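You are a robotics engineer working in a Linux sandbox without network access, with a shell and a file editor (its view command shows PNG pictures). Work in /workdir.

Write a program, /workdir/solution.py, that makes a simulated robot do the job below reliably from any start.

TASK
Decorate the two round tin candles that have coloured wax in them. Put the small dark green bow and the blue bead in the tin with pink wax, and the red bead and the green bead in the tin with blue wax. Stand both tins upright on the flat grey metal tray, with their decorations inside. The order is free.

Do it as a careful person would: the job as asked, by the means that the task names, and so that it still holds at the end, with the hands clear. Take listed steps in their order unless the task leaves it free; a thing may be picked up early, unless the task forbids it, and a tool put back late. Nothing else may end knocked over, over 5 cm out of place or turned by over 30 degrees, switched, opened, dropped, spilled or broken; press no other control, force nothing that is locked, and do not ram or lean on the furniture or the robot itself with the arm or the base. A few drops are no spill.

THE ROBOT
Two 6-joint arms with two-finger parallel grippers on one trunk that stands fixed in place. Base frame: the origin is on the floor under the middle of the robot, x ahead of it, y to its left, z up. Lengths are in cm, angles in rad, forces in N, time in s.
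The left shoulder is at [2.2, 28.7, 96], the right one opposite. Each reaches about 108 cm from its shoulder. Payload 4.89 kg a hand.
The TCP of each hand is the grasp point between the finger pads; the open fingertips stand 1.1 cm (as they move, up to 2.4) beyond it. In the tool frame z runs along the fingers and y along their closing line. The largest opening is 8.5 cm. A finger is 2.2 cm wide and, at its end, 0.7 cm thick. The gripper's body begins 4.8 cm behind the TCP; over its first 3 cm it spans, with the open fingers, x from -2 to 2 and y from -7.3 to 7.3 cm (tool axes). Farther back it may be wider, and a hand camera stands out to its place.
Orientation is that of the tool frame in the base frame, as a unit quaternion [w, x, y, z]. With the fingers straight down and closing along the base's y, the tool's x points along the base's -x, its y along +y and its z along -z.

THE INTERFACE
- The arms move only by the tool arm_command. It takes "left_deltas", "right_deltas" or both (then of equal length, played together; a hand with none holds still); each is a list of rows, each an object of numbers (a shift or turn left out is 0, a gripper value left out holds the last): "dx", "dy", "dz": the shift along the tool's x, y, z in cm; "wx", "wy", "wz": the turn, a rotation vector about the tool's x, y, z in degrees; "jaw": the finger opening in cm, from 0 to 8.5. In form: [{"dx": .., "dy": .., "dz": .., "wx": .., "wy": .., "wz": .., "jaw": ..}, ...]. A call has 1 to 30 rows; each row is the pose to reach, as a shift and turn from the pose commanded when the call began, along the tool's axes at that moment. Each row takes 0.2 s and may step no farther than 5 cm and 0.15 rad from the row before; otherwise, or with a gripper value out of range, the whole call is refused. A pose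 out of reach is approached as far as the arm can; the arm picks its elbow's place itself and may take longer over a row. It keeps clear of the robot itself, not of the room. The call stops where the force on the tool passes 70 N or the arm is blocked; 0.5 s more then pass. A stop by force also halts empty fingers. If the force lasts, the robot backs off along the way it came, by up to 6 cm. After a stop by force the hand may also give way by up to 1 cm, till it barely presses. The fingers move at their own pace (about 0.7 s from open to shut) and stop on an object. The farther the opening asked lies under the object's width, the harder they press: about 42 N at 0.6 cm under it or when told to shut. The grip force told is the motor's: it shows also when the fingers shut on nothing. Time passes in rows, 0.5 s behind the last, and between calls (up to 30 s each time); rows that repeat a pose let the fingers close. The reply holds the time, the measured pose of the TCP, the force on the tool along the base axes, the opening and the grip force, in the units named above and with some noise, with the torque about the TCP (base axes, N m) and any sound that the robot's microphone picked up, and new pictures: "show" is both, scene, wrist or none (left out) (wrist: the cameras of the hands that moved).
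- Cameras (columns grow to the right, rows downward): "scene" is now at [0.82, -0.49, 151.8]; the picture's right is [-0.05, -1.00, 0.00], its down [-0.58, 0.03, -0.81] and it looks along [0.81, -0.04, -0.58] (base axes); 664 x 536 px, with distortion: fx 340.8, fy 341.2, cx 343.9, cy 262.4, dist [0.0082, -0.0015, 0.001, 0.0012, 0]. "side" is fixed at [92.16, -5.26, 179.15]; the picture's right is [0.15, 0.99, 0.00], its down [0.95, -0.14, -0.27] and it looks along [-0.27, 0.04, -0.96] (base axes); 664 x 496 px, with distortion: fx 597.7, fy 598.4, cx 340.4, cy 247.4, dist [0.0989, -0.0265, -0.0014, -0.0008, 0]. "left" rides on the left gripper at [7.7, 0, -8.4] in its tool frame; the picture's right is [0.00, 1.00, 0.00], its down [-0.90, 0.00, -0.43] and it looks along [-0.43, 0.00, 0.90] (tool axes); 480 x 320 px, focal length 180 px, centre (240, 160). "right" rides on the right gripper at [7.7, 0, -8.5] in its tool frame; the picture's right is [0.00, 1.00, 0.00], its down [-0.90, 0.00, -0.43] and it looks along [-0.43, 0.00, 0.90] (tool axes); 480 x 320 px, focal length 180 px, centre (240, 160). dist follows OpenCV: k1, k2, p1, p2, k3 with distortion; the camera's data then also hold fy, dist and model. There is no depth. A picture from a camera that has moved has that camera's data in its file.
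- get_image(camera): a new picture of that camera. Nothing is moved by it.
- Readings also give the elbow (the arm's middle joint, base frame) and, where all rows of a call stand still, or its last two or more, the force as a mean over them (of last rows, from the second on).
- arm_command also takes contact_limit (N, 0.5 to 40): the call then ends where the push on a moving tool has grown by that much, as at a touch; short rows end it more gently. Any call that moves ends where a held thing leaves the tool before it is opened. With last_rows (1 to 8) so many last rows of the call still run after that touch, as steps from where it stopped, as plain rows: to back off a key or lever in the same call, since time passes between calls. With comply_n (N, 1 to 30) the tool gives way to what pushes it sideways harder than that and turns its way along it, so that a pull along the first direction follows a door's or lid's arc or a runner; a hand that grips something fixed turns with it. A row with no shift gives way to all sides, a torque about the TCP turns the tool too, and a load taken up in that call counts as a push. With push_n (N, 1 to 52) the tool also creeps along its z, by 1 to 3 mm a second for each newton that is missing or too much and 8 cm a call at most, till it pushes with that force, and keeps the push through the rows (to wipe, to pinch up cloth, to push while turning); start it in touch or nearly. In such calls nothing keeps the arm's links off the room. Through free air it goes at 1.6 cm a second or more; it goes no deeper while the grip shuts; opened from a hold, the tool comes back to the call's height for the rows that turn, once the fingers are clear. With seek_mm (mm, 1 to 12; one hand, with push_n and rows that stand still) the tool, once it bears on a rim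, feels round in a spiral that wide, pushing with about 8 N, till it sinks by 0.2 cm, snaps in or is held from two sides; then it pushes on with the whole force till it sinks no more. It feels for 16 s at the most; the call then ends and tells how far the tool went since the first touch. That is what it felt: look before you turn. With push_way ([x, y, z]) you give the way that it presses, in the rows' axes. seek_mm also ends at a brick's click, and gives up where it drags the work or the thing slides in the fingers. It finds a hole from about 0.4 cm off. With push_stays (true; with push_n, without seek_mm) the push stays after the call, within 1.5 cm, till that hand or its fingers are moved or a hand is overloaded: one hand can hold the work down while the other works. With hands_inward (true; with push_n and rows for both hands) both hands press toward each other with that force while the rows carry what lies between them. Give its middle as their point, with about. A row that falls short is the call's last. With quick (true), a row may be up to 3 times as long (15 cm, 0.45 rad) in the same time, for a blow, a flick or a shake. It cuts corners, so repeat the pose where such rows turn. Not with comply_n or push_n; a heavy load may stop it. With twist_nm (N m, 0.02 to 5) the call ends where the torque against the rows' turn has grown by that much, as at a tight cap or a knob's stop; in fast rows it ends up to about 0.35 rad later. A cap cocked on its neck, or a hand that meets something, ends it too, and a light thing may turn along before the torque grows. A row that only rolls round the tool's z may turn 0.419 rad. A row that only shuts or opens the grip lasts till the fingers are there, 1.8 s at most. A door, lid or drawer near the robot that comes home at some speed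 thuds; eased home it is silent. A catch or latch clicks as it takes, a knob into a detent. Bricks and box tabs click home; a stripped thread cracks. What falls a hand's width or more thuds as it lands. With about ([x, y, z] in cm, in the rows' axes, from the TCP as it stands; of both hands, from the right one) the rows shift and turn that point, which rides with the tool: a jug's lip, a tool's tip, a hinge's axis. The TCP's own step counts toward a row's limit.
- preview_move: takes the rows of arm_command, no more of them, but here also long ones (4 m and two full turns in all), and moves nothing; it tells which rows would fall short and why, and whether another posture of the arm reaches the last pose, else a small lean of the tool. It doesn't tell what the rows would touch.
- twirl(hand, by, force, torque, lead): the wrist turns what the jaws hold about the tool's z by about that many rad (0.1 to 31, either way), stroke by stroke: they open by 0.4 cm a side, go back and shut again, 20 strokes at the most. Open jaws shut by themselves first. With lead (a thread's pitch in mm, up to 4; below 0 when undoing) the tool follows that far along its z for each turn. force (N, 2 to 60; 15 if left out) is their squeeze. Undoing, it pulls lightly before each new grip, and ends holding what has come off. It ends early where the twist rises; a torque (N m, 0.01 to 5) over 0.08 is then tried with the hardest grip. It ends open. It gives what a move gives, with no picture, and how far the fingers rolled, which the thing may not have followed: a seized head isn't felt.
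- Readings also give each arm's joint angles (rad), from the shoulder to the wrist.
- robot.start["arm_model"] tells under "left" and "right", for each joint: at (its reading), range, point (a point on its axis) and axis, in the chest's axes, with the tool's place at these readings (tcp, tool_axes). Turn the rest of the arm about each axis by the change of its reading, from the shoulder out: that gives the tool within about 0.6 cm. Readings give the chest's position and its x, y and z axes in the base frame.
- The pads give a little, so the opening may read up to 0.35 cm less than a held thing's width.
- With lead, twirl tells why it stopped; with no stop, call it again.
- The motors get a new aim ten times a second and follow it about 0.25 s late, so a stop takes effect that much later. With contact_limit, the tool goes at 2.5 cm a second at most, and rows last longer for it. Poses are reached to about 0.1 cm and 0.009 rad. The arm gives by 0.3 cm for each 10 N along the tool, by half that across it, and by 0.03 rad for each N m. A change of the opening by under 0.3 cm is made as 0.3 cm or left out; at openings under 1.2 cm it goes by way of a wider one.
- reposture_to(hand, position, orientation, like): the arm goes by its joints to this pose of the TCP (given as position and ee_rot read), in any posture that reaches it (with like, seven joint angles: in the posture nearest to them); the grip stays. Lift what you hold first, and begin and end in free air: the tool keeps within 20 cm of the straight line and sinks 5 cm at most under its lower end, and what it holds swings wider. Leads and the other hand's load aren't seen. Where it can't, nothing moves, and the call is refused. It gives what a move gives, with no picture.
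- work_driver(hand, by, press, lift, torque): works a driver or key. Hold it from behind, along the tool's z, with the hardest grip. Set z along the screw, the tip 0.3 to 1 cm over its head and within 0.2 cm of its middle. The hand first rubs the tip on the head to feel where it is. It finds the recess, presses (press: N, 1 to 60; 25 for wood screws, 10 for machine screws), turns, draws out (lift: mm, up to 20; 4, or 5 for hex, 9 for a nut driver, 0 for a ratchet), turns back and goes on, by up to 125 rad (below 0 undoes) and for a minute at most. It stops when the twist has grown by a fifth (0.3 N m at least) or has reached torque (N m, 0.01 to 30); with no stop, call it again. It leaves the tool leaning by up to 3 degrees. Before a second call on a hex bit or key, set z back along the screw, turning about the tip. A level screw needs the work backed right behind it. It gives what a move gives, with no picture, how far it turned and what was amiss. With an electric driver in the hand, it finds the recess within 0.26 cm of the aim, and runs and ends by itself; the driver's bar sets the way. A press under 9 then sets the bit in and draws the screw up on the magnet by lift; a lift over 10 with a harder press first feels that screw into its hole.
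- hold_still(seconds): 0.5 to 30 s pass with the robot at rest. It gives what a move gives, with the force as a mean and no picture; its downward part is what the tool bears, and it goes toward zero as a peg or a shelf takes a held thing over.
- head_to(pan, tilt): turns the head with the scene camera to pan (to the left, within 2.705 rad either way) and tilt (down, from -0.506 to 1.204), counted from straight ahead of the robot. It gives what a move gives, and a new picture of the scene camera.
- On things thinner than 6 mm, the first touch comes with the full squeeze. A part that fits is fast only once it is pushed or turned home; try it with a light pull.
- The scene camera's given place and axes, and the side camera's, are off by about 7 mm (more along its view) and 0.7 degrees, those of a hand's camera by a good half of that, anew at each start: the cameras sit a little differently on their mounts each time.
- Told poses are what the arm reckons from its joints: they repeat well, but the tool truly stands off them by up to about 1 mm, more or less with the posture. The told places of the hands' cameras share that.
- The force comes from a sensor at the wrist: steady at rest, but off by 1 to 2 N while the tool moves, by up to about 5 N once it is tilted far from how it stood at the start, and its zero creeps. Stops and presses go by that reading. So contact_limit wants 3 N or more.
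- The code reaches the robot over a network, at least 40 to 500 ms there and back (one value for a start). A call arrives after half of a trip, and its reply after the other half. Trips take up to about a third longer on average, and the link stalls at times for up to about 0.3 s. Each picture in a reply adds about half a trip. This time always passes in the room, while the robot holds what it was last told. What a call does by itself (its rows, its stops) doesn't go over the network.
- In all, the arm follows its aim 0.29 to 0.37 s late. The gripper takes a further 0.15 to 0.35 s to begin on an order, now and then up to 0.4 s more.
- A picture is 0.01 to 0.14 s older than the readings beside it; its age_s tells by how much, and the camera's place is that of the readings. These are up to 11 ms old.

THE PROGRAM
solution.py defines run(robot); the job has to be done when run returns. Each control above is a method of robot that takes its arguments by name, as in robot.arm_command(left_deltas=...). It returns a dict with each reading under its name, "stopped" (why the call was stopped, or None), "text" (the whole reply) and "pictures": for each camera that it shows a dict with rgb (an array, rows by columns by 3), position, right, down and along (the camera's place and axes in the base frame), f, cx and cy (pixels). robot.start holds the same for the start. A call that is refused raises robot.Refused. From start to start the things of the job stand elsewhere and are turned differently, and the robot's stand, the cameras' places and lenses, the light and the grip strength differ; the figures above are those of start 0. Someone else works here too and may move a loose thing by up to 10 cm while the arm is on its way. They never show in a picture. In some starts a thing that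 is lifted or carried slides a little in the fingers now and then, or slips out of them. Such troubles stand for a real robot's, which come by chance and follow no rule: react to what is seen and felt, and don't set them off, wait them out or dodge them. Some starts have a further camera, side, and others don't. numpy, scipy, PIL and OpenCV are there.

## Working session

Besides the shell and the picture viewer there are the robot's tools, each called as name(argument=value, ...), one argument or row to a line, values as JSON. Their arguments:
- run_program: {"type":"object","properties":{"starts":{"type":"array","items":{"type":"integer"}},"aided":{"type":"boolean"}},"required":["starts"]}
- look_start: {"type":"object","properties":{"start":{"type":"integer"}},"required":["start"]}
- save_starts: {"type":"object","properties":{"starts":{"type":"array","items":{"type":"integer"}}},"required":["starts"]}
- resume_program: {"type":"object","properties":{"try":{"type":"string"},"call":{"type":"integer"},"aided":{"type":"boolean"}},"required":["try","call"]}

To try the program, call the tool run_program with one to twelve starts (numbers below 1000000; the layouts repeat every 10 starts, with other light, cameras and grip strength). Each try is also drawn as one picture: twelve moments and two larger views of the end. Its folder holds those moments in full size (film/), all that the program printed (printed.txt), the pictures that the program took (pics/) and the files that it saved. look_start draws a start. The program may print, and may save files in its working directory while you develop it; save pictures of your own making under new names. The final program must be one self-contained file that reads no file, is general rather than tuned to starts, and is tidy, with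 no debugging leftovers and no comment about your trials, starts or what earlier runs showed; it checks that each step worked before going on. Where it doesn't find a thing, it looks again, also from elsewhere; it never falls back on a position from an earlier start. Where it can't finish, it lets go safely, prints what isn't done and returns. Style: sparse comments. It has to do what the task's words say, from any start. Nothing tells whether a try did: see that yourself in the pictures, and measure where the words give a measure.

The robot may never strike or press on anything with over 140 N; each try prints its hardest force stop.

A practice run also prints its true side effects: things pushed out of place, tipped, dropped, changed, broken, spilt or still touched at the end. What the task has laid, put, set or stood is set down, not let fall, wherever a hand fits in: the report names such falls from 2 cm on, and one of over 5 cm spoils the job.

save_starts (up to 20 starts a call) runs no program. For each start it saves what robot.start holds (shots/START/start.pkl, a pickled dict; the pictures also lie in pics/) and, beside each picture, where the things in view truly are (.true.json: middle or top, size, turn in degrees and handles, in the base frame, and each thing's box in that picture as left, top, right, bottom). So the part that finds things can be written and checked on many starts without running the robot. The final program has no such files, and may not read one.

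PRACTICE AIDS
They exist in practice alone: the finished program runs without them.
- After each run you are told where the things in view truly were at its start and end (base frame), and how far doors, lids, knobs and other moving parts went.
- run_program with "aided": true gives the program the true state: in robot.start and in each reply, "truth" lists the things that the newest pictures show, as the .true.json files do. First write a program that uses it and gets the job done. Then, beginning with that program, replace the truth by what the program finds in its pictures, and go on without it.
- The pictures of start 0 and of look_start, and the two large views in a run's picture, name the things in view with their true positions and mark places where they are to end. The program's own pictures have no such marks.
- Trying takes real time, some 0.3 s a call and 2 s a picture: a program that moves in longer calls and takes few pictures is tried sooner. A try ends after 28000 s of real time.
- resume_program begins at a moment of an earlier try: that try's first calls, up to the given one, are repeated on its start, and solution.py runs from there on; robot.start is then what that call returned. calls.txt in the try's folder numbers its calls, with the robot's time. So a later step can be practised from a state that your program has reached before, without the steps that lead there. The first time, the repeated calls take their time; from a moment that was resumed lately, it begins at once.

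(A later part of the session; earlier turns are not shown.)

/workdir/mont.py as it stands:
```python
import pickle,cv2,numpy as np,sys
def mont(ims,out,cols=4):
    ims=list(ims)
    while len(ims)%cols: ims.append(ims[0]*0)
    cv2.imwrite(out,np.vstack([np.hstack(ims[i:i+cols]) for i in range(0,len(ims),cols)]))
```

run_program(
  starts=[2,3,4,5,6,7,8,9,12,16,17,19],
  aided=true,
)

```text
start 2: the program ran to its end; ended at 52 s after 24 calls; force stops 0; side effects: none; picture: runs/004_start2/film.png
truly, at the start (base frame, cm): green resin bow middle [87.8, 0.3, 75.2], turned 154.0 degrees; candle tin middle [79.2, 2.2, 76.3], turned 128.0 degrees; blue glass bead middle [64.0, 1.6, 75.7], turned 124.0 degrees; cooling tray middle [70.6, 22.0, 75.6], turned 125.0 degrees; red glass bead middle [63.7, -9.9, 75.7], turned 124.0 degrees; candle tin middle [94.6, -22.8, 76.3], turned -6.0 degrees; green glass bead middle [73.4, -7.4, 75.6], turned 80.0 degrees; cream glass bead middle [73.0, -25.0, 75.5], turned -90.0 degrees; kitchen scale tare button middle [88.9, 27.5, 76.9], slid to -0.0 (shut 0.0, open 0.2)
truly, at the end (base frame, cm): green resin bow middle [87.8, 0.3, 75.2], turned 154.0 degrees; candle tin middle [79.2, 2.2, 76.3], turned 128.0 degrees; blue glass bead middle [64.0, 1.6, 75.7], turned 124.0 degrees; cooling tray middle [70.6, 22.0, 75.6], turned 125.0 degrees; red glass bead middle [63.7, -9.9, 75.7], turned 124.0 degrees; candle tin middle [94.6, -22.8, 76.3], turned -6.0 degrees; green glass bead middle [73.4, -7.4, 75.6], turned 80.0 degrees
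truly, parts that move: kitchen scale tare button slides from 0 (shut) to 2 (open) mm: -0 at the start, -0 to -0 on the way, -0 at the end; orange socket button slides from 0 (shut) to 3 (open) mm: -0 at the start, -0 to -0 on the way, -0 at the end; red socket button slides from 0 (shut) to 3 (open) mm: -0 at the start, -0 to -0 on the way, -0 at the end; green socket button slides from 0 (shut) to 3 (open) mm: -0 at the start, -0 to -0 on the way, -0 at the end; yellow socket button slides from 0 (shut) to 3 (open) mm: -0 at the start, -0 to -0 on the way, -0 at the end; glue gun trigger turns from 0 (shut) to 20 (open) degrees: -0 at the start, -0 to -0 on the way, -0 at the end; hot plate dial turns from 0 (shut) to 243 (open) degrees: 0 at the start, 0 to 0 on the way, 0 at the end; blue socket button slides from 0 (shut) to 3 (open) mm: -0 at the start, -0 to -0 on the way, -0 at the end

start 3: the program ran to its end; ended at 56 s after 24 calls; force stops 0; side effects: none; picture: runs/004_start3/film.png
truly, at the start (base frame, cm): green resin bow middle [87.1, 12.2, 75.2], turned 177.0 degrees; candle tin middle [86.4, -7.3, 76.3], turned -25.0 degrees; blue glass bead middle [61.9, -16.8, 75.7], turned -9.0 degrees; cooling tray middle [74.3, 19.9, 75.6], turned -165.0 degrees; red glass bead middle [77.1, -34.2, 75.7], turned 43.0 degrees; candle tin middle [75.9, -12.0, 76.3], turned -22.0 degrees; green glass bead middle [71.5, -19.9, 75.6], turned -64.0 degrees; cream glass bead middle [73.0, -25.0, 75.5], turned -90.0 degrees
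truly, at the end (base frame, cm): green resin bow middle [87.1, 12.2, 75.2], turned 177.0 degrees; candle tin middle [86.4, -7.3, 76.3], turned -25.0 degrees; blue glass bead middle [61.9, -16.8, 75.7], turned -9.0 degrees; cooling tray middle [74.3, 19.9, 75.6], turned -165.0 degrees; red glass bead middle [77.1, -34.2, 75.7], turned 43.0 degrees; candle tin middle [75.9, -12.0, 76.3], turned -22.0 degrees; green glass bead middle [71.5, -19.9, 75.6], turned -64.0 degrees
truly, parts that move: kitchen scale tare button slides from 0 (shut) to 2 (open) mm: -0 at the start, -0 to -0 on the way, -0 at the end; orange socket button slides from 0 (shut) to 3 (open) mm: -0 at the start, -0 to -0 on the way, -0 at the end; red socket button slides from 0 (shut) to 3 (open) mm: -0 at the start, -0 to -0 on the way, -0 at the end; green socket button slides from 0 (shut) to 3 (open) mm: -0 at the start, -0 to -0 on the way, -0 at the end; glue gun trigger turns from 0 (shut) to 20 (open) degrees: -0 at the start, -0 to -0 on the way, -0 at the end; hot plate dial turns from 0 (shut) to 243 (open) degrees: 0 at the start, 0 to 0 on the way, 0 at the end; blue socket button slides from 0 (shut) to 3 (open) mm: -0 at the start, -0 to -0 on the way, -0 at the end; yellow socket button slides from 0 (shut) to 3 (open) mm: -0 at the start, -0 to -0 on the way, -0 at the end

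start 4: the program ran to its end; ended at 58 s after 24 calls; force stops 0; side effects: none; picture: runs/004_start4/film.png
truly, at the start (base frame, cm): green resin bow middle [78.7, -20.6, 75.2], turned -42.0 degrees; candle tin middle [91.7, -3.9, 76.3], turned -155.0 degrees; blue glass bead middle [87.6, -28.3, 75.7], turned 11.0 degrees; cooling tray middle [75.3, 8.6, 75.6], turned 156.0 degrees; red glass bead middle [67.9, -27.3, 75.7], turned 166.0 degrees; candle tin middle [89.3, -18.6, 76.3], turned -127.0 degrees; green glass bead middle [80.5, -9.8, 75.6], turned 64.0 degrees; cream glass bead middle [78.0, -30.0, 75.5], turned -90.0 degrees
truly, at the end (base frame, cm): green resin bow middle [78.7, -20.6, 75.2], turned -42.0 degrees; candle tin middle [91.7, -3.9, 76.3], turned -155.0 degrees; blue glass bead middle [87.6, -28.3, 75.7], turned 11.0 degrees; cooling tray middle [75.3, 8.6, 75.6], turned 156.0 degrees; red glass bead middle [67.9, -27.3, 75.7], turned 166.0 degrees; candle tin middle [89.3, -18.6, 76.3], turned -127.0 degrees; green glass bead middle [80.5, -9.8, 75.6], turned 64.0 degrees
truly, parts that move: kitchen scale tare button slides from 0 (shut) to 2 (open) mm: -0 at the start, -0 to -0 on the way, -0 at the end; orange socket button slides from 0 (shut) to 3 (open) mm: -0 at the start, -0 to -0 on the way, -0 at the end; red socket button slides from 0 (shut) to 3 (open) mm: -0 at the start, -0 to -0 on the way, -0 at the end; green socket button slides from 0 (shut) to 3 (open) mm: -0 at the start, -0 to -0 on the way, -0 at the end; hot plate dial turns from 0 (shut) to 243 (open) degrees: 0 at the start, 0 to 0 on the way, 0 at the end; blue socket button slides from 0 (shut) to 3 (open) mm: -0 at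 the start, -0 to -0 on the way, -0 at the end; yellow socket button slides from 0 (shut) to 3 (open) mm: -0 at the start, -0 to -0 on the way, -0 at the end; glue gun trigger turns from 0 (shut) to 20 (open) degrees: -0 at the start, -0 to -0 on the way, -0 at the end

start 5: the program ran to its end; ended at 64 s after 24 calls; force stops 0; side effects: none; picture: runs/004_start5/film.png
truly, at the start (base frame, cm): green resin bow middle [81.3, -7.7, 75.2], turned -109.0 degrees; candle tin middle [77.2, 9.6, 76.3], turned -91.0 degrees; blue glass bead middle [81.2, 2.8, 75.7], turned 148.0 degrees; cooling tray middle [77.4, 34.7, 75.6], turned -68.0 degrees; red glass bead middle [74.3, -33.9, 75.7], turned -44.0 degrees; candle tin middle [87.1, -22.9, 76.3], turned 161.0 degrees; green glass bead middle [72.7, -14.4, 75.6], turned -2.0 degrees; cream glass bead middle [78.0, -25.0, 75.5], turned -90.0 degrees; kitchen scale tare button middle [93.9, 27.5, 76.9], slid to -0.0 (shut 0.0, open 0.2)
truly, at the end (base frame, cm): green resin bow middle [81.3, -7.7, 75.2], turned -109.0 degrees; candle tin middle [77.2, 9.6, 76.3], turned -91.0 degrees; blue glass bead middle [81.2, 2.8, 75.7], turned 148.0 degrees; cooling tray middle [77.4, 34.7, 75.6], turned -68.0 degrees; red glass bead middle [74.3, -33.9, 75.7], turned -44.0 degrees; candle tin middle [87.1, -22.9, 76.3], turned 161.0 degrees; green glass bead middle [72.7, -14.4, 75.6], turned -2.0 degrees
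truly, parts that move: kitchen scale tare button slides from 0 (shut) to 2 (open) mm: -0 at the start, -0 to -0 on the way, -0 at the end; orange socket button slides from 0 (shut) to 3 (open) mm: -0 at the start, -0 to -0 on the way, -0 at the end; red socket button slides from 0 (shut) to 3 (open) mm: -0 at the start, -0 to -0 on the way, -0 at the end; yellow socket button slides from 0 (shut) to 3 (open) mm: -0 at the start, -0 to -0 on the way, -0 at the end; blue socket button slides from 0 (shut) to 3 (open) mm: -0 at the start, -0 to -0 on the way, -0 at the end; hot plate dial turns from 0 (shut) to 243 (open) degrees: 0 at the start, 0 to 0 on the way, 0 at the end; green socket button slides from 0 (shut) to 3 (open) mm: -0 at the start, -0 to -0 on the way, -0 at the end

start 6: the program ran to its end; ended at 50 s after 24 calls; force stops 0; side effects: none; picture: runs/004_start6/film.png
truly, at the start (base frame, cm): green resin bow middle [75.6, -16.5, 75.2], turned 169.0 degrees; candle tin middle [90.6, -0.2, 76.3], turned -127.0 degrees; blue glass bead middle [69.1, -5.1, 75.7], turned -52.0 degrees; cooling tray middle [74.2, 20.6, 75.6], turned -70.0 degrees; red glass bead middle [75.8, -21.1, 75.7], turned 83.0 degrees; candle tin middle [96.2, -27.4, 76.3], turned 90.0 degrees; green glass bead middle [82.1, -13.3, 75.6], turned 98.0 degrees; cream glass bead middle [78.0, -25.0, 75.5], turned -90.0 degrees
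truly, at the end (base frame, cm): green resin bow middle [75.6, -16.5, 75.2], turned 169.0 degrees; candle tin middle [90.6, -0.2, 76.3], turned -127.0 degrees; blue glass bead middle [69.1, -5.1, 75.7], turned -52.0 degrees; cooling tray middle [74.2, 20.6, 75.6], turned -70.0 degrees; red glass bead middle [75.8, -21.1, 75.7], turned 83.0 degrees; candle tin middle [96.2, -27.4, 76.3], turned 90.0 degrees; green glass bead middle [82.1, -13.3, 75.6], turned 98.0 degrees
truly, parts that move: kitchen scale tare button slides from 0 (shut) to 2 (open) mm: -0 at the start, -0 to -0 on the way, -0 at the end; orange socket button slides from 0 (shut) to 3 (open) mm: -0 at the start, -0 to -0 on the way, -0 at the end; red socket button slides from 0 (shut) to 3 (open) mm: -0 at the start, -0 to -0 on the way, -0 at the end; yellow socket button slides from 0 (shut) to 3 (open) mm: -0 at the start, -0 to -0 on the way, -0 at the end; hot plate dial turns from 0 (shut) to 243 (open) degrees: 0 at the start, 0 to 0 on the way, 0 at the end; blue socket button slides from 0 (shut) to 3 (open) mm: -0 at the start, -0 to -0 on the way, -0 at the end; green socket button slides from 0 (shut) to 3 (open) mm: -0 at the start, -0 to -0 on the way, -0 at the end

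start 7: the program ran to its end; ended at 53 s after 24 calls; force stops 0; side effects: none; picture: runs/004_start7/film.png
truly, at the start (base frame, cm): green resin bow middle [68.8, 27.2, 75.2], turned 35.0 degrees; candle tin middle [84.2, -1.5, 76.3], turned -25.0 degrees; blue glass bead middle [80.6, -15.3, 75.7], turned -108.0 degrees; cooling tray middle [83.0, 15.0, 75.6], turned -90.0 degrees; red glass bead middle [75.7, -19.9, 75.7], turned -16.0 degrees; candle tin middle [87.5, -26.7, 76.3], turned 14.0 degrees; green glass bead middle [78.2, -28.1, 75.6], turned 56.0 degrees; cream glass bead middle [78.0, -25.0, 75.5], turned -90.0 degrees; kitchen scale tare button middle [93.9, 27.5, 76.9], slid to -0.0 (shut 0.0, open 0.2)
truly, at the end (base frame, cm): green resin bow middle [68.8, 27.2, 75.2], turned 35.0 degrees; candle tin middle [84.2, -1.5, 76.3], turned -25.0 degrees; blue glass bead middle [80.6, -15.3, 75.7], turned -108.0 degrees; cooling tray middle [83.0, 15.0, 75.6], turned -90.0 degrees; red glass bead middle [75.7, -19.9, 75.7], turned -16.0 degrees; candle tin middle [87.5, -26.7, 76.3], turned 14.0 degrees; green glass bead middle [78.2, -28.1, 75.6], turned 56.0 degrees
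truly, parts that move: kitchen scale tare button slides from 0 (shut) to 2 (open) mm: -0 at the start, -0 to -0 on the way, -0 at the end; orange socket button slides from 0 (shut) to 3 (open) mm: -0 at the start, -0 to -0 on the way, -0 at the end; red socket button slides from 0 (shut) to 3 (open) mm: -0 at the start, -0 to -0 on the way, -0 at the end; hot plate dial turns from 0 (shut) to 243 (open) degrees: 0 at the start, 0 to 0 on the way, 0 at the end; blue socket button slides from 0 (shut) to 3 (open) mm: -0 at the start, -0 to -0 on the way, -0 at the end; green socket button slides from 0 (shut) to 3 (open) mm: -0 at the start, -0 to -0 on the way, -0 at the end; yellow socket button slides from 0 (shut) to 3 (open) mm: -0 at the start, -0 to -0 on the way, -0 at the end

start 8: the program ran to its end; ended at 54 s after 24 calls; force stops 0; side effects: none; picture: runs/004_start8/film.png
truly, at the start (base frame, cm): green resin bow middle [73.5, -19.5, 75.2], turned 168.0 degrees; candle tin middle [69.3, -8.4, 76.3], turned 104.0 degrees; blue glass bead middle [79.2, -0.6, 75.7], turned -41.0 degrees; cooling tray middle [77.5, 14.4, 75.6], turned -50.0 degrees; red glass bead middle [87.0, -6.0, 75.7], turned 99.0 degrees; candle tin middle [86.6, -12.5, 76.3], turned -32.0 degrees; green glass bead middle [77.6, -21.6, 75.6], turned 50.0 degrees; cream glass bead middle [78.0, -30.0, 75.5], turned -90.0 degrees
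truly, at the end (base frame, cm): green resin bow middle [73.5, -19.5, 75.2], turned 168.0 degrees; candle tin middle [69.3, -8.4, 76.3], turned 104.0 degrees; blue glass bead middle [79.2, -0.6, 75.7], turned -41.0 degrees; cooling tray middle [77.5, 14.4, 75.6], turned -50.0 degrees; red glass bead middle [87.0, -6.0, 75.7], turned 99.0 degrees; candle tin middle [86.6, -12.5, 76.3], turned -32.0 degrees; green glass bead middle [77.6, -21.6, 75.6], turned 50.0 degrees
truly, parts that move: kitchen scale tare button slides from 0 (shut) to 2 (open) mm: -0 at the start, -0 to -0 on the way, -0 at the end; orange socket button slides from 0 (shut) to 3 (open) mm: -0 at the start, -0 to -0 on the way, -0 at the end; yellow socket button slides from 0 (shut) to 3 (open) mm: -0 at the start, -0 to -0 on the way, -0 at the end; blue socket button slides from 0 (shut) to 3 (open) mm: -0 at the start, -0 to -0 on the way, -0 at the end; hot plate dial turns from 0 (shut) to 243 (open) degrees: 0 at the start, 0 to 0 on the way, 0 at the end; green socket button slides from 0 (shut) to 3 (open) mm: -0 at the start, -0 to -0 on the way, -0 at the end; red socket button slides from 0 (shut) to 3 (open) mm: -0 at the start, -0 to -0 on the way, -0 at the end

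start 9: the program ran to its end; ended at 62 s after 24 calls; force stops 0; side effects: none; picture: runs/004_start9/film.png
truly, at the start (base frame, cm): green resin bow middle [71.4, -4.1, 75.2], turned 170.0 degrees; candle tin middle [87.8, -12.7, 76.3], turned -170.0 degrees; blue glass bead middle [63.8, 1.0, 75.7], turned -105.0 degrees; cooling tray middle [70.2, 29.1, 75.6], turned 161.0 degrees; red glass bead middle [70.7, -23.9, 75.7], turned 178.0 degrees; candle tin middle [75.5, 6.0, 76.3], turned 168.0 degrees; green glass bead middle [86.9, 1.5, 75.6], turned -88.0 degrees; cream glass bead middle [73.0, -20.0, 75.5], turned -90.0 degrees; kitchen scale tare button middle [88.9, 32.5, 76.9], slid to -0.0 (shut 0.0, open 0.2)
truly, at the end (base frame, cm): green resin bow middle [71.4, -4.1, 75.2], turned 170.0 degrees; candle tin middle [87.8, -12.7, 76.3], turned -170.0 degrees; blue glass bead middle [63.8, 1.0, 75.7], turned -105.0 degrees; cooling tray middle [70.2, 29.1, 75.6], turned 161.0 degrees; red glass bead middle [70.7, -23.9, 75.7], turned 178.0 degrees; candle tin middle [75.5, 6.0, 76.3], turned 168.0 degrees; green glass bead middle [86.9, 1.5, 75.6], turned -88.0 degrees
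truly, parts that move: kitchen scale tare button slides from 0 (shut) to 2 (open) mm: -0 at the start, -0 to -0 on the way, -0 at the end; red socket button slides from 0 (shut) to 3 (open) mm: -0 at the start, -0 to -0 on the way, -0 at the end; orange socket button slides from 0 (shut) to 3 (open) mm: -0 at the start, -0 to -0 on the way, -0 at the end; blue socket button slides from 0 (shut) to 3 (open) mm: -0 at the start, -0 to -0 on the way, -0 at the end; green socket button slides from 0 (shut) to 3 (open) mm: -0 at the start, -0 to -0 on the way, -0 at the end; yellow socket button slides from 0 (shut) to 3 (open) mm: -0 at the start, -0 to -0 on the way, -0 at the end; hot plate dial turns from 0 (shut) to 243 (open) degrees: 0 at the start, 0 to 0 on the way, 0 at the end

start 12: the program ran to its end; ended at 57 s after 24 calls; force stops 0; side effects: none; picture: runs/004_start12/film.png
truly, at the start (base frame, cm): green resin bow middle [87.8, 0.3, 75.2], turned 154.0 degrees; candle tin middle [79.2, 2.2, 76.3], turned 128.0 degrees; blue glass bead middle [64.0, 1.6, 75.7], turned 124.0 degrees; cooling tray middle [70.6, 22.0, 75.6], turned 125.0 degrees; red glass bead middle [63.7, -9.9, 75.7], turned 124.0 degrees; candle tin middle [94.6, -22.8, 76.3], turned -6.0 degrees; green glass bead middle [73.4, -7.4, 75.6], turned 80.0 degrees; cream glass bead middle [73.0, -25.0, 75.5], turned -90.0 degrees; kitchen scale tare button middle [88.9, 27.5, 76.9], slid to -0.0 (shut 0.0, open 0.2); steel stirring spoon middle [102.8, -43.9, 85.8], turned 28.0 degrees; hot plate dial middle [97.5, -47.1, 77.8], turned to 0.0 degrees (shut 0.0, open 243.0)
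truly, at the end (base frame, cm): green resin bow middle [87.8, 0.3, 75.2], turned 154.0 degrees; candle tin middle [79.2, 2.2, 76.3], turned 128.0 degrees; blue glass bead middle [64.0, 1.6, 75.7], turned 124.0 degrees; cooling tray middle [70.6, 22.0, 75.6], turned 125.0 degrees; red glass bead middle [63.7, -9.9, 75.7], turned 124.0 degrees; candle tin middle [94.6, -22.8, 76.3], turned -6.0 degrees; green glass bead middle [73.4, -7.4, 75.6], turned 80.0 degrees
truly, parts that move: kitchen scale tare button slides from 0 (shut) to 2 (open) mm: -0 at the start, -0 to -0 on the way, -0 at the end; hot plate dial turns from 0 (shut) to 243 (open) degrees: 0 at the start, 0 to 0 on the way, 0 at the end; orange socket button slides from 0 (shut) to 3 (open) mm: -0 at the start, -0 to -0 on the way, -0 at the end; red socket button slides from 0 (shut) to 3 (open) mm: -0 at the start, -0 to -0 on the way, -0 at the end; green socket button slides from 0 (shut) to 3 (open) mm: -0 at the start, -0 to -0 on the way, -0 at the end; yellow socket button slides from 0 (shut) to 3 (open) mm: -0 at the start, -0 to -0 on the way, -0 at the end; glue gun trigger turns from 0 (shut) to 20 (open) degrees: -0 at the start, -0 to -0 on the way, -0 at the end; blue socket button slides from 0 (shut) to 3 (open) mm: -0 at the start, -0 to -0 on the way, -0 at the end

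start 16: the program ran to its end; ended at 51 s after 24 calls; force stops 0; side effects: none; picture: runs/004_start16/film.png
truly, at the start (base frame, cm): green resin bow middle [75.6, -16.5, 75.2], turned 169.0 degrees; candle tin middle [90.6, -0.2, 76.3], turned -127.0 degrees; blue glass bead middle [69.1, -5.1, 75.7], turned -52.0 degrees; cooling tray middle [74.2, 20.6, 75.6], turned -70.0 degrees; red glass bead middle [75.8, -21.1, 75.7], turned 83.0 degrees; candle tin middle [96.2, -27.4, 76.3], turned 90.0 degrees; green glass bead middle [82.1, -13.3, 75.6], turned 98.0 degrees; cream glass bead middle [78.0, -25.0, 75.5], turned -90.0 degrees; kitchen scale tare button middle [93.9, 27.5, 76.9], slid to -0.0 (shut 0.0, open 0.2)
truly, at the end (base frame, cm): green resin bow middle [75.6, -16.5, 75.2], turned 169.0 degrees; candle tin middle [90.6, -0.2, 76.3], turned -127.0 degrees; blue glass bead middle [69.1, -5.1, 75.7], turned -52.0 degrees; cooling tray middle [74.2, 20.6, 75.6], turned -70.0 degrees; red glass bead middle [75.8, -21.1, 75.7], turned 83.0 degrees; candle tin middle [96.2, -27.4, 76.3], turned 90.0 degrees; green glass bead middle [82.1, -13.3, 75.6], turned 98.0 degrees
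truly, parts that move: kitchen scale tare button slides from 0 (shut) to 2 (open) mm: -0 at the start, -0 to -0 on the way, -0 at the end; orange socket button slides from 0 (shut) to 3 (open) mm: -0 at the start, -0 to -0 on the way, -0 at the end; red socket button slides from 0 (shut) to 3 (open) mm: -0 at the start, -0 to -0 on the way, -0 at the end; green socket button slides from 0 (shut) to 3 (open) mm: -0 at the start, -0 to -0 on the way, -0 at the end; hot plate dial turns from 0 (shut) to 243 (open) degrees: 0 at the start, 0 to 0 on the way, 0 at the end; blue socket button slides from 0 (shut) to 3 (open) mm: -0 at the start, -0 to -0 on the way, -0 at the end; yellow socket button slides from 0 (shut) to 3 (open) mm: -0 at the start, -0 to -0 on the way, -0 at the end; glue gun trigger turns from 0 (shut) to 20 (open) degrees: -0 at the start, -0 to -0 on the way, -0 at the end

start 17: the program ran to its end; ended at 54 s after 24 calls; force stops 0; side effects: none; picture: runs/004_start17/film.png
truly, at the start (base frame, cm): green resin bow middle [68.8, 27.2, 75.2], turned 35.0 degrees; candle tin middle [84.2, -1.5, 76.3], turned -25.0 degrees; blue glass bead middle [80.6, -15.3, 75.7], turned -108.0 degrees; cooling tray middle [83.0, 15.0, 75.6], turned -90.0 degrees; red glass bead middle [75.7, -19.9, 75.7], turned -16.0 degrees; candle tin middle [87.5, -26.7, 76.3], turned 14.0 degrees; green glass bead middle [78.2, -28.1, 75.6], turned 57.0 degrees; cream glass bead middle [78.0, -25.0, 75.5], turned -90.0 degrees; hot plate dial middle [102.5, -47.1, 77.8], turned to 0.0 degrees (shut 0.0, open 243.0); kitchen scale tare button middle [93.9, 27.5, 76.9], slid to -0.0 (shut 0.0, open 0.2); candle tin middle [102.5, -56.2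, 76.3], turned -90.0 degrees
truly, at the end (base frame, cm): green resin bow middle [68.8, 27.2, 75.2], turned 35.0 degrees; candle tin middle [84.2, -1.5, 76.3], turned -25.0 degrees; blue glass bead middle [80.6, -15.3, 75.7], turned -108.0 degrees; cooling tray middle [83.0, 15.0, 75.6], turned -90.0 degrees; red glass bead middle [75.7, -19.9, 75.7], turned -16.0 degrees; candle tin middle [87.5, -26.7, 76.3], turned 14.0 degrees; green glass bead middle [78.2, -28.1, 75.6], turned 57.0 degrees
truly, parts that move: hot plate dial turns from 0 (shut) to 243 (open) degrees: 0 at the start, 0 to 0 on the way, 0 at the end; kitchen scale tare button slides from 0 (shut) to 2 (open) mm: -0 at the start, -0 to -0 on the way, -0 at the end; orange socket button slides from 0 (shut) to 3 (open) mm: -0 at the start, -0 to -0 on the way, -0 at the end; red socket button slides from 0 (shut) to 3 (open) mm: -0 at the start, -0 to -0 on the way, -0 at the end; green socket button slides from 0 (shut) to 3 (open) mm: -0 at the start, -0 to -0 on the way, -0 at the end; blue socket button slides from 0 (shut) to 3 (open) mm: -0 at the start, -0 to -0 on the way, -0 at the end; yellow socket button slides from 0 (shut) to 3 (open) mm: -0 at the start, -0 to -0 on the way, -0 at the end

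start 19: the program ran to its end; ended at 52 s after 24 calls; force stops 0; side effects: none; picture: runs/004_start19/film.png
truly, at the start (base frame, cm): green resin bow middle [71.4, -4.1, 75.2], turned 170.0 degrees; candle tin middle [87.8, -12.7, 76.3], turned -170.0 degrees; blue glass bead middle [63.8, 1.0, 75.7], turned -105.0 degrees; cooling tray middle [70.2, 29.1, 75.6], turned 161.0 degrees; red glass bead middle [70.7, -23.9, 75.7], turned 178.0 degrees; candle tin middle [75.5, 6.0, 76.3], turned 168.0 degrees; green glass bead middle [86.9, 1.5, 75.6], turned -87.0 degrees; kitchen scale tare button middle [88.9, 32.5, 76.9], slid to -0.0 (shut 0.0, open 0.2); cream glass bead middle [73.0, -20.0, 75.5], turned -90.0 degrees; kitchen scale middle [97.5, 38.0, 75.9], turned -90.0 degrees; sponge middle [92.0, 60.5, 76.6]
truly, at the end (base frame, cm): green resin bow middle [71.4, -4.1, 75.2], turned 170.0 degrees; candle tin middle [87.8, -12.7, 76.3], turned -170.0 degrees; blue glass bead middle [63.8, 1.0, 75.7], turned -105.0 degrees; cooling tray middle [70.2, 29.1, 75.6], turned 161.0 degrees; red glass bead middle [70.7, -23.9, 75.7], turned 178.0 degrees; candle tin middle [75.5, 6.0, 76.3], turned 168.0 degrees; green glass bead middle [86.9, 1.5, 75.6], turned -87.0 degrees
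truly, parts that move: kitchen scale tare button slides from 0 (shut) to 2 (open) mm: -0 at the start, -0 to -0 on the way, -0 at the end; orange socket button slides from 0 (shut) to 3 (open) mm: -0 at the start, -0 to -0 on the way, -0 at the end; red socket button slides from 0 (shut) to 3 (open) mm: -0 at the start, -0 to -0 on the way, -0 at the end; green socket button slides from 0 (shut) to 3 (open) mm: -0 at the start, -0 to -0 on the way, -0 at the end; yellow socket button slides from 0 (shut) to 3 (open) mm: -0 at the start, -0 to -0 on the way, -0 at the end; blue socket button slides from 0 (shut) to 3 (open) mm: -0 at the start, -0 to -0 on the way, -0 at the end; hot plate dial turns from 0 (shut) to 243 (open) degrees: 0 at the start, 0 to 0 on the way, 0 at the end
```

```bash
cd /workdir; cat runs/004_*/printed.txt; python3 -c "
from mont import *
ims=[]
for s in (2,3,4,5,6,7):
 L=pickle.load(open(f'runs/004_start{s}/log.pkl','rb'))
 for h in ('left','right'):
    S=np.array([l['pic']['rgb'] for l in L if l['hand']==h and l['tag']=='survey'])
    im=np.median(S,0).astype(np.uint8)[165:245,:,::-1]
    im=np.hstack([im[:,120:200],im[:,280:360]])
    im=cv2.resize(im,None,fx=3.3,fy=3.3,interpolation=cv2.INTER_CUBIC)
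    cv2.putText(im,f'{s} {h}',(200,20),0,.6,(0,0,255),2);ims.append(im)
mont(ims,'v/a.png',3)
ims=[]
for s in (2,5,7):
 L=pickle.load(open(f'runs/004_start{s}/log.pkl','rb'))
 S=[l['pic']['rgb'][...,::-1] for l in L if l['tag']=='survey']
 ims+=[S[1],S[3],S[6],S[5]]
mont(ims,'v/b.png',4)
"
```

```text
(no output)
```

View /workdir/v/a.png

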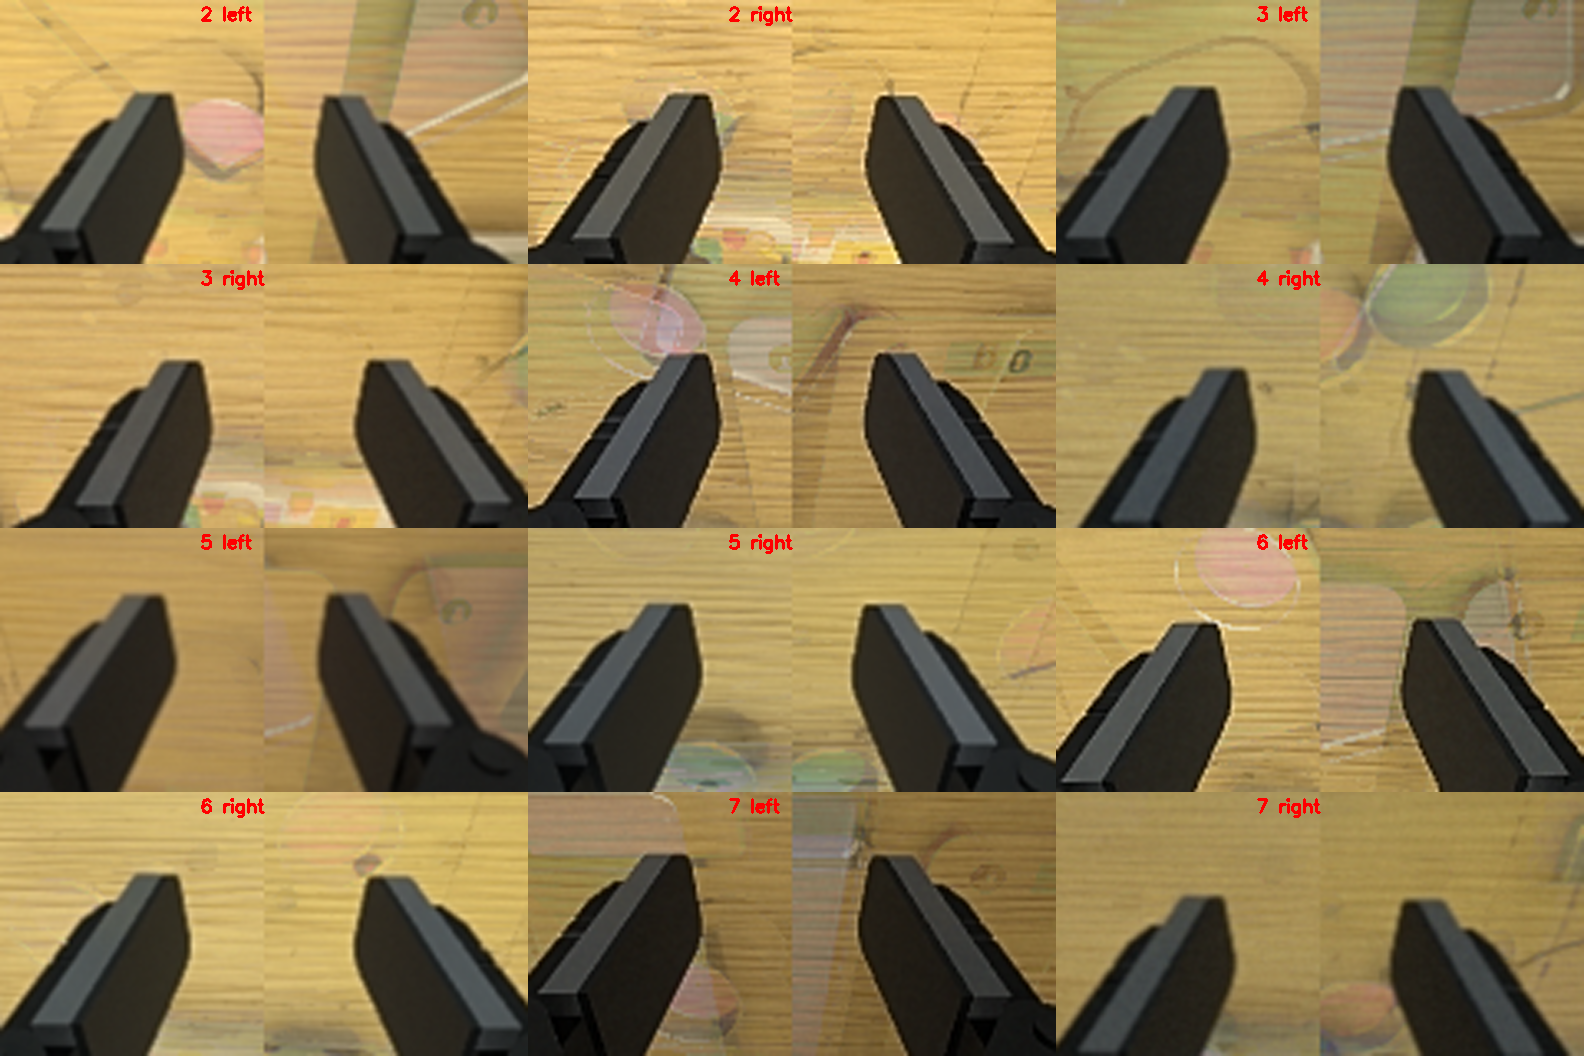

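View /workdir/v/b.png

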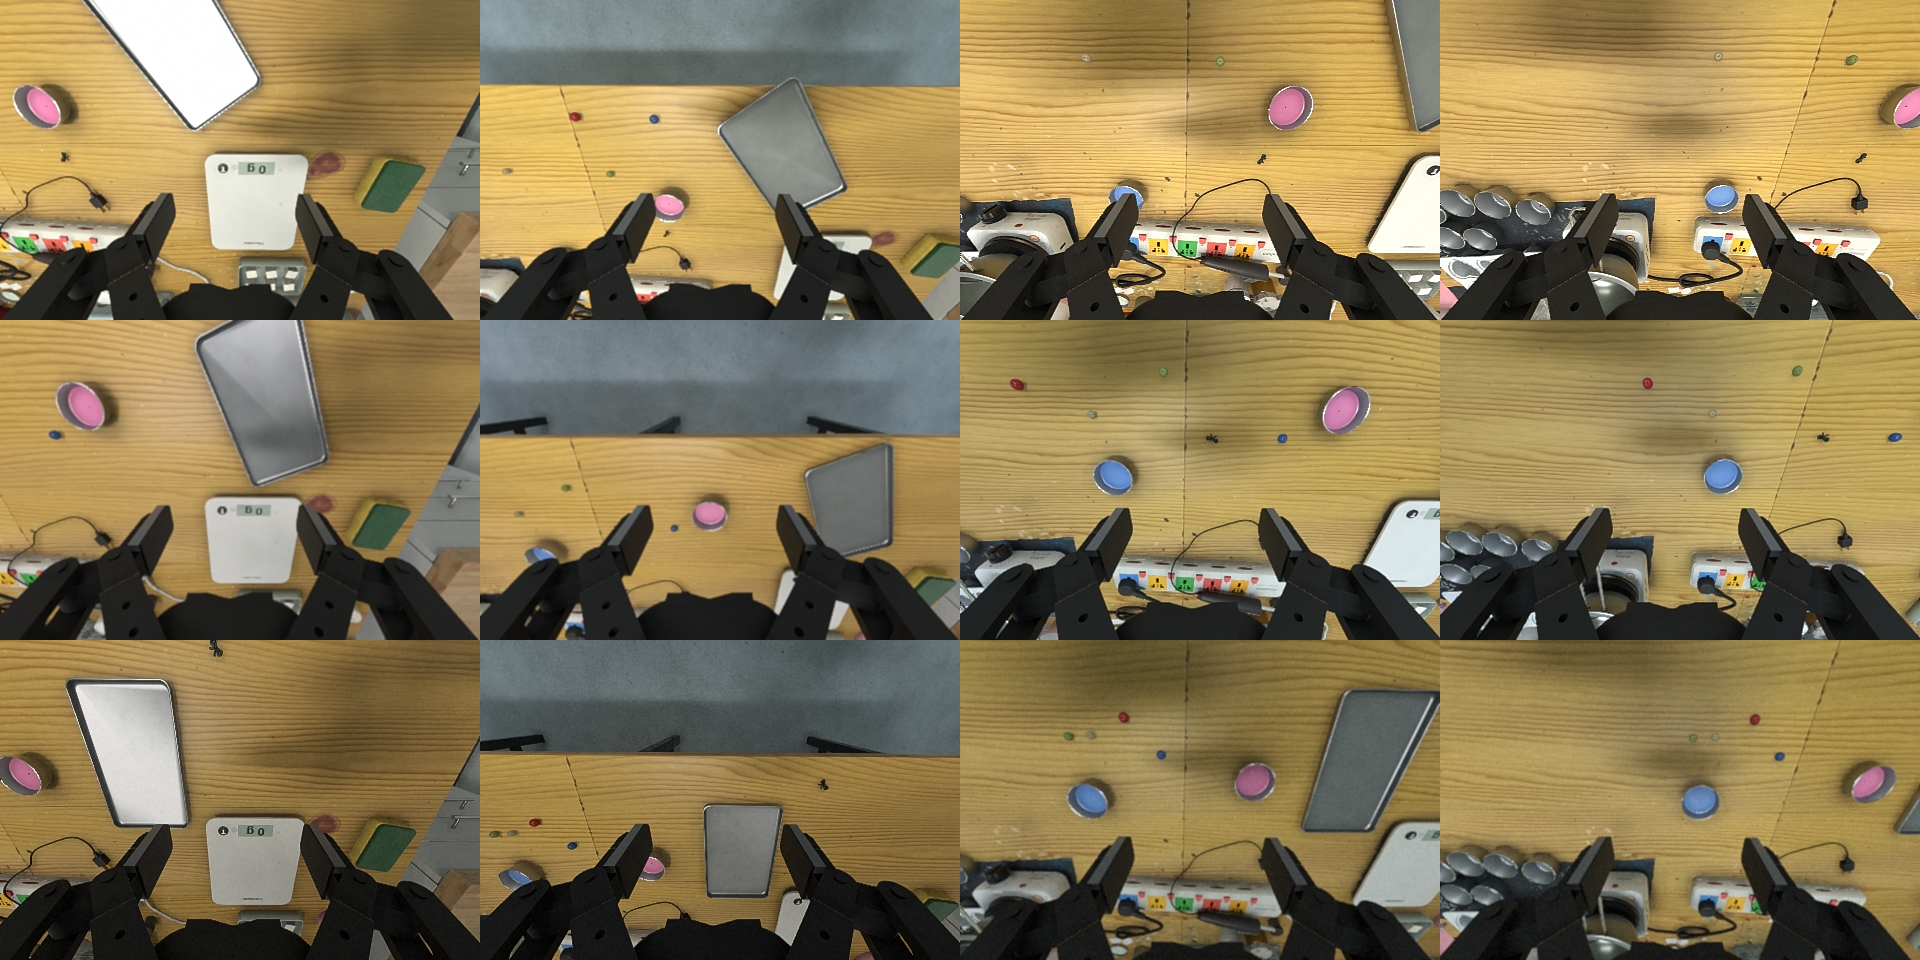

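```bash
cd /workdir; cat > data.py <<'E'
import pickle,glob,numpy as np
def truth(l):
    out=[]
    for t in l['truth'] or []:
        n=t['name']
        if 'centre' not in t: continue
        c=np.array(t['centre'])
        if 'bead' in n:n=n.split()[0]
        elif 'bow' in n:n='bow'
        elif n=='cooling tray':n='tray'
        elif n=='candle tin' and not(c[1]<-45 and c[0]>92):n='tin'
        else: continue
        out.append((n,c,t['yaw'],t['tilt']))
    return out
def runs(pat='004_*'):
    for d in sorted(glob.glob('runs/'+pat)):
        yield d[5:],pickle.load(open(d+'/log.pkl','rb'))
E
cat > cal.py <<'E'
import numpy as np,cv2
from scipy import ndimage
from scipy.optimize import least_squares,minimize
from data import *
np.set_printoptions(precision=2,suppress=True,linewidth=150)
def proj(pic,P,pos):
    d=P-pos;z=d@pic['along']
    return np.stack([pic['cx']+pic['f']*(d@pic['right'])/z,pic['cy']+pic['f']*(d@pic['down'])/z],-1)
def calib(ls,zt=1.05,yi=4.25,th=.72,xh=1.1):
    red=np.max([l['pic']['rgb'][...,0] for l in ls],0).astype(np.float32)
    red=cv2.GaussianBlur(np.clip(red,70,170),(0,0),.8)
    l=ls[0];p,R=l['pose'];pic=l['pic']
    t=np.linspace(.15,.85,8)[:,None]
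    corners=np.array([[xh,yi+th,zt-1.0],[xh,yi+th,zt],[xh,yi,zt],[-xh,yi,zt],[-xh,yi,zt-2.]])
    P=[];N=[]
    for s in(1,-1):
        c=p+(corners*[1,s,1])@R.T;uv=proj(pic,c,pic['position'])
        for i in range(4):
            P.append(c[i]+t*(c[i+1]-c[i]));d=uv[i+1]-uv[i];N.append(np.tile(s*np.array([-d[1],d[0]])/np.hypot(*d),(len(t),1)))
    P=np.vstack(P);N=np.vstack(N)
    def score(sh):
        uv=proj(pic,P,pic['position']+(sh@R.T)[...,None,:])-.5
        f=lambda q:ndimage.map_coordinates(red,[q[...,1],q[...,0]],order=1)
        return (f(uv+N)-f(uv-N)).mean(-1)
    best=np.zeros(3)
    for span,n in((1.,21),(.12,13)):
        g=np.linspace(-span,span,n);G=best+np.stack(np.meshgrid(g,g,g),-1).reshape(-1,3)
        sc=score(G);best=G[sc.argmax()]
    return best,sc.max()
if __name__=='__main__':
  from scipy.spatial.transform import Rotation as Rot
  for name,L in runs():
    for h in('left','right'):
        ls=[l for l in L if l['hand']==h]
        sh,sc=calib([l for l in ls if l['tag']=='survey'])
        E=[];obs=[]
        for l in ls:
            pic=l['pic'];p,R=l['pose'];pos=pic['position']+R@sh
            im=pic['rgb'].astype(int)
            for n,c,_,_ in truth(l):
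                if n not in('red','blue'):continue
                u,v=proj(pic,c,pos)
                if not(15<u<465 and 15<v<180):continue
                m=(im[...,0]>1.8*im[...,1]) if n=='red' else im[...,2]>im[...,0]
                w=np.zeros_like(m);w[int(v)-14:int(v)+15,int(u)-14:int(u)+15]=1;m&=w
                lab,k=ndimage.label(m)
                if k!=1 or m.sum()>250:continue
                y,x=np.nonzero(m);uv=np.array([x.mean()+.5,y.mean()+.5])
                ray=pic['along']+(uv[0]-pic['cx'])/pic['f']*pic['right']+(uv[1]-pic['cy'])/pic['f']*pic['down']
                q=pos+ray*(75.65-pos[2])/ray[2]
                q0=pic['position']+ray*(75.65-pic['position'][2])/ray[2]
                E.append(np.r_[((q-c)*[1,1,0]@R)[:2],((q0-c)*[1,1,0]@R)[:2],l['tag']!='survey'])
        E=np.array(E).reshape(-1,5);a=E[E[:,4]==0];b=E[E[:,4]==1]
        print(name,h,sh,round(sc),'survey',a[:,:2].mean(0) if len(a) else '','close',(b[:,:2].mean(0),b[:,:2].std(0),'raw',b[:,2:4].mean(0)) if len(b) else '')
E
python3 cal.py | sed 's/array//g'
```

```text
004_start12 left [ 0.16 -0.38  0.62] 53 survey [ 0.09 -0.09] close (([ 0.11, -0.08]), ([0., 0.]), 'raw', ([-0.29,  0.28]))
004_start12 right [ 0.78 -0.02 -0.48] 54 survey [ 0.07 -0.05] close (([ 0.09, -0.02]), ([0., 0.]), 'raw', ([-0.5, -0. ]))
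004_start16 left [ 0.12  0.22 -0.46] 58 survey [0.   0.09] close 
004_start16 right [ 0.36  0.02 -0.4 ] 45 survey [ 0.21 -0.29] close (([ 0.16, -0.06]), ([0.02, 0.02]), 'raw', ([-0.06, -0.06]))
004_start17 left [0.58 0.28 0.58] 49 survey [0.3  0.31] close 
004_start17 right [ 0.2 -0.3 -0.7] 58 survey [0.16 0.04] close (([ 0.17, -0.06]), ([0.03, 0.06]), 'raw', ([ 0.17, -0.01]))
004_start19 left [0.5  0.06 0.08] 48 survey [0.24 0.37] close (([0.12, 0.03]), ([0., 0.]), 'raw', ([-0.41, -0.03]))
004_start19 right [-0.22 -0.38  0.22] 45 survey [0.17 0.01] close (([ 0.17, -0.02]), ([0.01, 0.04]), 'raw', ([0.32, 0.38]))
004_start2 left [ 0.88  0.28 -0.38] 46 survey [0.3  0.34] close (([0.2 , 0.04]), ([0., 0.]), 'raw', ([-0.53, -0.23]))
004_start2 right [ 0.38 -0.14 -0.02] 51 survey [-0.03  0.11] close (([0.1, 0. ]), ([0., 0.]), 'raw', ([-0.28,  0.14]))
004_start3 left [0.16 0.22 0.24] 52 survey [ 0.24 -0.15] close 
004_start3 right [ 0.5  -0.54 -0.08] 48 survey [ 0.11 -0.03] close (([0.18, 0.04]), ([0.02, 0.06]), 'raw', ([-0.29,  0.6 ]))
004_start4 left [ 0.48 -0.02 -0.1 ] 56 survey  close 
004_start4 right [ 0.44 -0.36  0.2 ] 52 survey [ 0.08 -0.09] close (([0.13, 0.  ]), ([0.  , 0.02]), 'raw', ([-0.39,  0.31]))
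004_start5 left [ 0.08  0.32 -0.38] 49 survey [0.03 0.06] close (([ 0.14, -0.06]), ([0., 0.]), 'raw', ([ 0.19, -0.38]))
004_start5 right [-0.06  0.2  -0.14] 54 survey [ 0.07 -0.19] close (([ 0.09, -0.09]), ([0.03, 0.07]), 'raw', ([ 0.19, -0.33]))
004_start6 left [0.04 0.   0.54] 52 survey [-0.22 -0.23] close 
004_start6 right [-0.14 -0.28  0.32] 48 survey [0.09 0.08] close (([0.11, 0.03]), ([0.03, 0.04]), 'raw', ([0.14, 0.43]))
004_start7 left [-0.28  0.24  0.  ] 53 survey [0.29 0.  ] close 
004_start7 right [0.42 0.06 0.26] 51 survey [ 0.13 -0.03] close (([ 0.08, -0.01]), ([0.05, 0.05]), 'raw', ([-0.42,  0.02]))
004_start8 left [ 0.3  -0.36  0.46] 48 survey [ 0.05 -0.16] close 
004_start8 right [ 0.1 -0.1 -0.3] 57 survey [0.02 0.05] close (([0.1 , 0.05]), ([0.04, 0.02]), 'raw', ([0.11, 0.04]))
004_start9 left [ 0.26 -0.28  0.  ] 52 survey [-0.09 -0.07] close (([ 0.13, -0.05]), ([0., 0.]), 'raw', ([-0.13,  0.23]))
004_start9 right [0.04 0.06 0.26] 51 survey [ 0.1  -0.14] close (([ 0.09, -0.09]), ([0.01, 0.02]), 'raw', ([-0.01, -0.13]))
```

```bash
cd /workdir; cat > stats.py <<'E'
from cal import *
import collections
WOOD=np.array([200,160,80.])
S=collections.defaultdict(list);tiles=collections.defaultdict(list);W=[]
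for name,L in list(runs())+list(runs('003*')):
    for h in('left','right'):
        ls=[l for l in L if l['hand']==h]
        sh,sc=calib([l for l in ls if l['tag']=='survey'],xh=.98)
        for l in ls:
            if l['tag'].split()[0] not in('survey','look'):continue
            pic=l['pic'];p,R=l['pose'];pos=pic['position']+R@sh
            rgb=pic['rgb'].astype(np.float32)
            hsv=cv2.cvtColor(rgb/255,cv2.COLOR_RGB2HSV)
            m=(abs(hsv[...,0]-42)<16)&(hsv[...,1]>.3)&(hsv[...,2]>.3)
            w=np.median(rgb[m],0);W.append(np.r_[w,np.median(hsv[m],0)])
            im=rgb*(WOOD/w).astype(np.float32)
            hs=cv2.cvtColor(cv2.GaussianBlur(im,(0,0),.8)/255,cv2.COLOR_RGB2HSV)
            if name.startswith('004'):
              b=hs[:170][ndimage.binary_erosion(m,iterations=8)[:170]];S['wood'].append(np.percentile(b,.05,axis=0));S['wood'].append(np.percentile(b,99.95,axis=0))
            for n,c,_,_ in truth(l):
                if n=='tray':continue
                u,v=proj(pic,c,pos)
                if not(45<u<435 and 16<v<175):continue
                if n=='tin':n='tinP' if im[int(v),int(u),0]>im[int(v),int(u),2] else 'tinB'
                elif c[2]>75.85:n+='_in'
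                r=pic['f']/np.linalg.norm(c-pos)*(1.5 if 'tin' in n else .35)
                yy,xx=np.mgrid[:320,:480];k=np.hypot(xx+.5-u,yy+.5-v)<r
                S[n].append(cv2.cvtColor(np.median(im[k],0)[None,None]/255,cv2.COLOR_RGB2HSV)[0,0])
                tiles[n].append(np.clip(im[int(v)-15:int(v)+15,int(u)-15:int(u)+15,::-1],0,255).astype(np.uint8))
print('woodraw',np.percentile(W,[0,5,50,95,100],axis=0).T)
for n,v in S.items():
    v=np.array(v)
    if n.startswith('red'):v[:,0]=(v[:,0]+180)%360-180
    print(n,len(v),*np.percentile(v,[0,5,50,95,100],axis=0).T)
rng=np.random.default_rng(0)
rows=[np.hstack([tiles[n][i] for i in rng.choice(len(tiles[n]),22)]) for n in['green','green','cream','cream','bow','bow','blue','red','tinP','tinB','green_in','bow_in']]
cv2.imwrite('v/a.png',cv2.resize(np.vstack(rows),None,fx=2.3,fy=2.3,interpolation=cv2.INTER_CUBIC))
E
python3 stats.py
```

```text
woodraw [[123.   140.   180.   222.   247.  ]
 [ 99.   115.   151.   182.   204.  ]
 [ 53.    64.5   87.   105.   115.  ]
 [ 36.3   37.66  40.74  44.    45.  ]
 [  0.46   0.48   0.52   0.56   0.58]
 [  0.48   0.55   0.71   0.87   0.97]]
wood 384 [33.56 35.21 39.68 43.51 52.52] [0.42 0.46 0.59 0.7  0.72] [0.34 0.4  0.74 0.99 1.13]
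bow 77 [33.52 39.75 48.17 73.44 85.65] [0.25 0.27 0.45 0.58 0.69] [0.11 0.15 0.24 0.5  0.6 ]
tinP 71 [  1.31 345.26 350.37 355.59 357.65] [0.17 0.33 0.4  0.43 0.44] [0.58 0.63 0.9  0.99 1.09]
green 85 [55.02 58.73 64.99 68.54 70.14] [0.46 0.47 0.51 0.55 0.63] [0.39 0.47 0.54 0.59 0.62]
blue 71 [166.28 207.2  211.1  215.09 216.17] [0.1  0.29 0.45 0.52 0.53] [0.34 0.37 0.46 0.5  0.52]
red 72 [ 2.15  2.54  4.08  8.13 10.17] [0.6  0.63 0.7  0.75 0.77] [0.52 0.54 0.6  0.68 0.69]
cream 96 [39.29 41.28 43.76 46.07 46.87] [0.36 0.36 0.4  0.45 0.49] [0.59 0.61 0.65 0.69 0.7 ]
tinB 51 [189.04 198.21 208.7  212.71 220.46] [0.08 0.16 0.36 0.41 0.44] [0.38 0.42 0.71 0.84 0.89]
bow_in 12 [  1.46   2.61 351.55 356.85 358.11] [0.34 0.35 0.39 0.4  0.4 ] [0.12 0.15 0.44 0.57 0.58]
blue_in 9 [211.89 212.14 213.92 216.19 216.59] [0.43 0.43 0.45 0.5  0.5 ] [0.37 0.38 0.39 0.44 0.44]
red_in 10 [-0.24  0.25  2.31  3.07  3.09] [0.61 0.61 0.67 0.7  0.7 ] [0.52 0.52 0.54 0.55 0.55]
green_in 5 [71.36 71.39 73.23 75.56 75.65] [0.37 0.37 0.43 0.47 0.47] [0.47 0.47 0.48 0.48 0.49]
```

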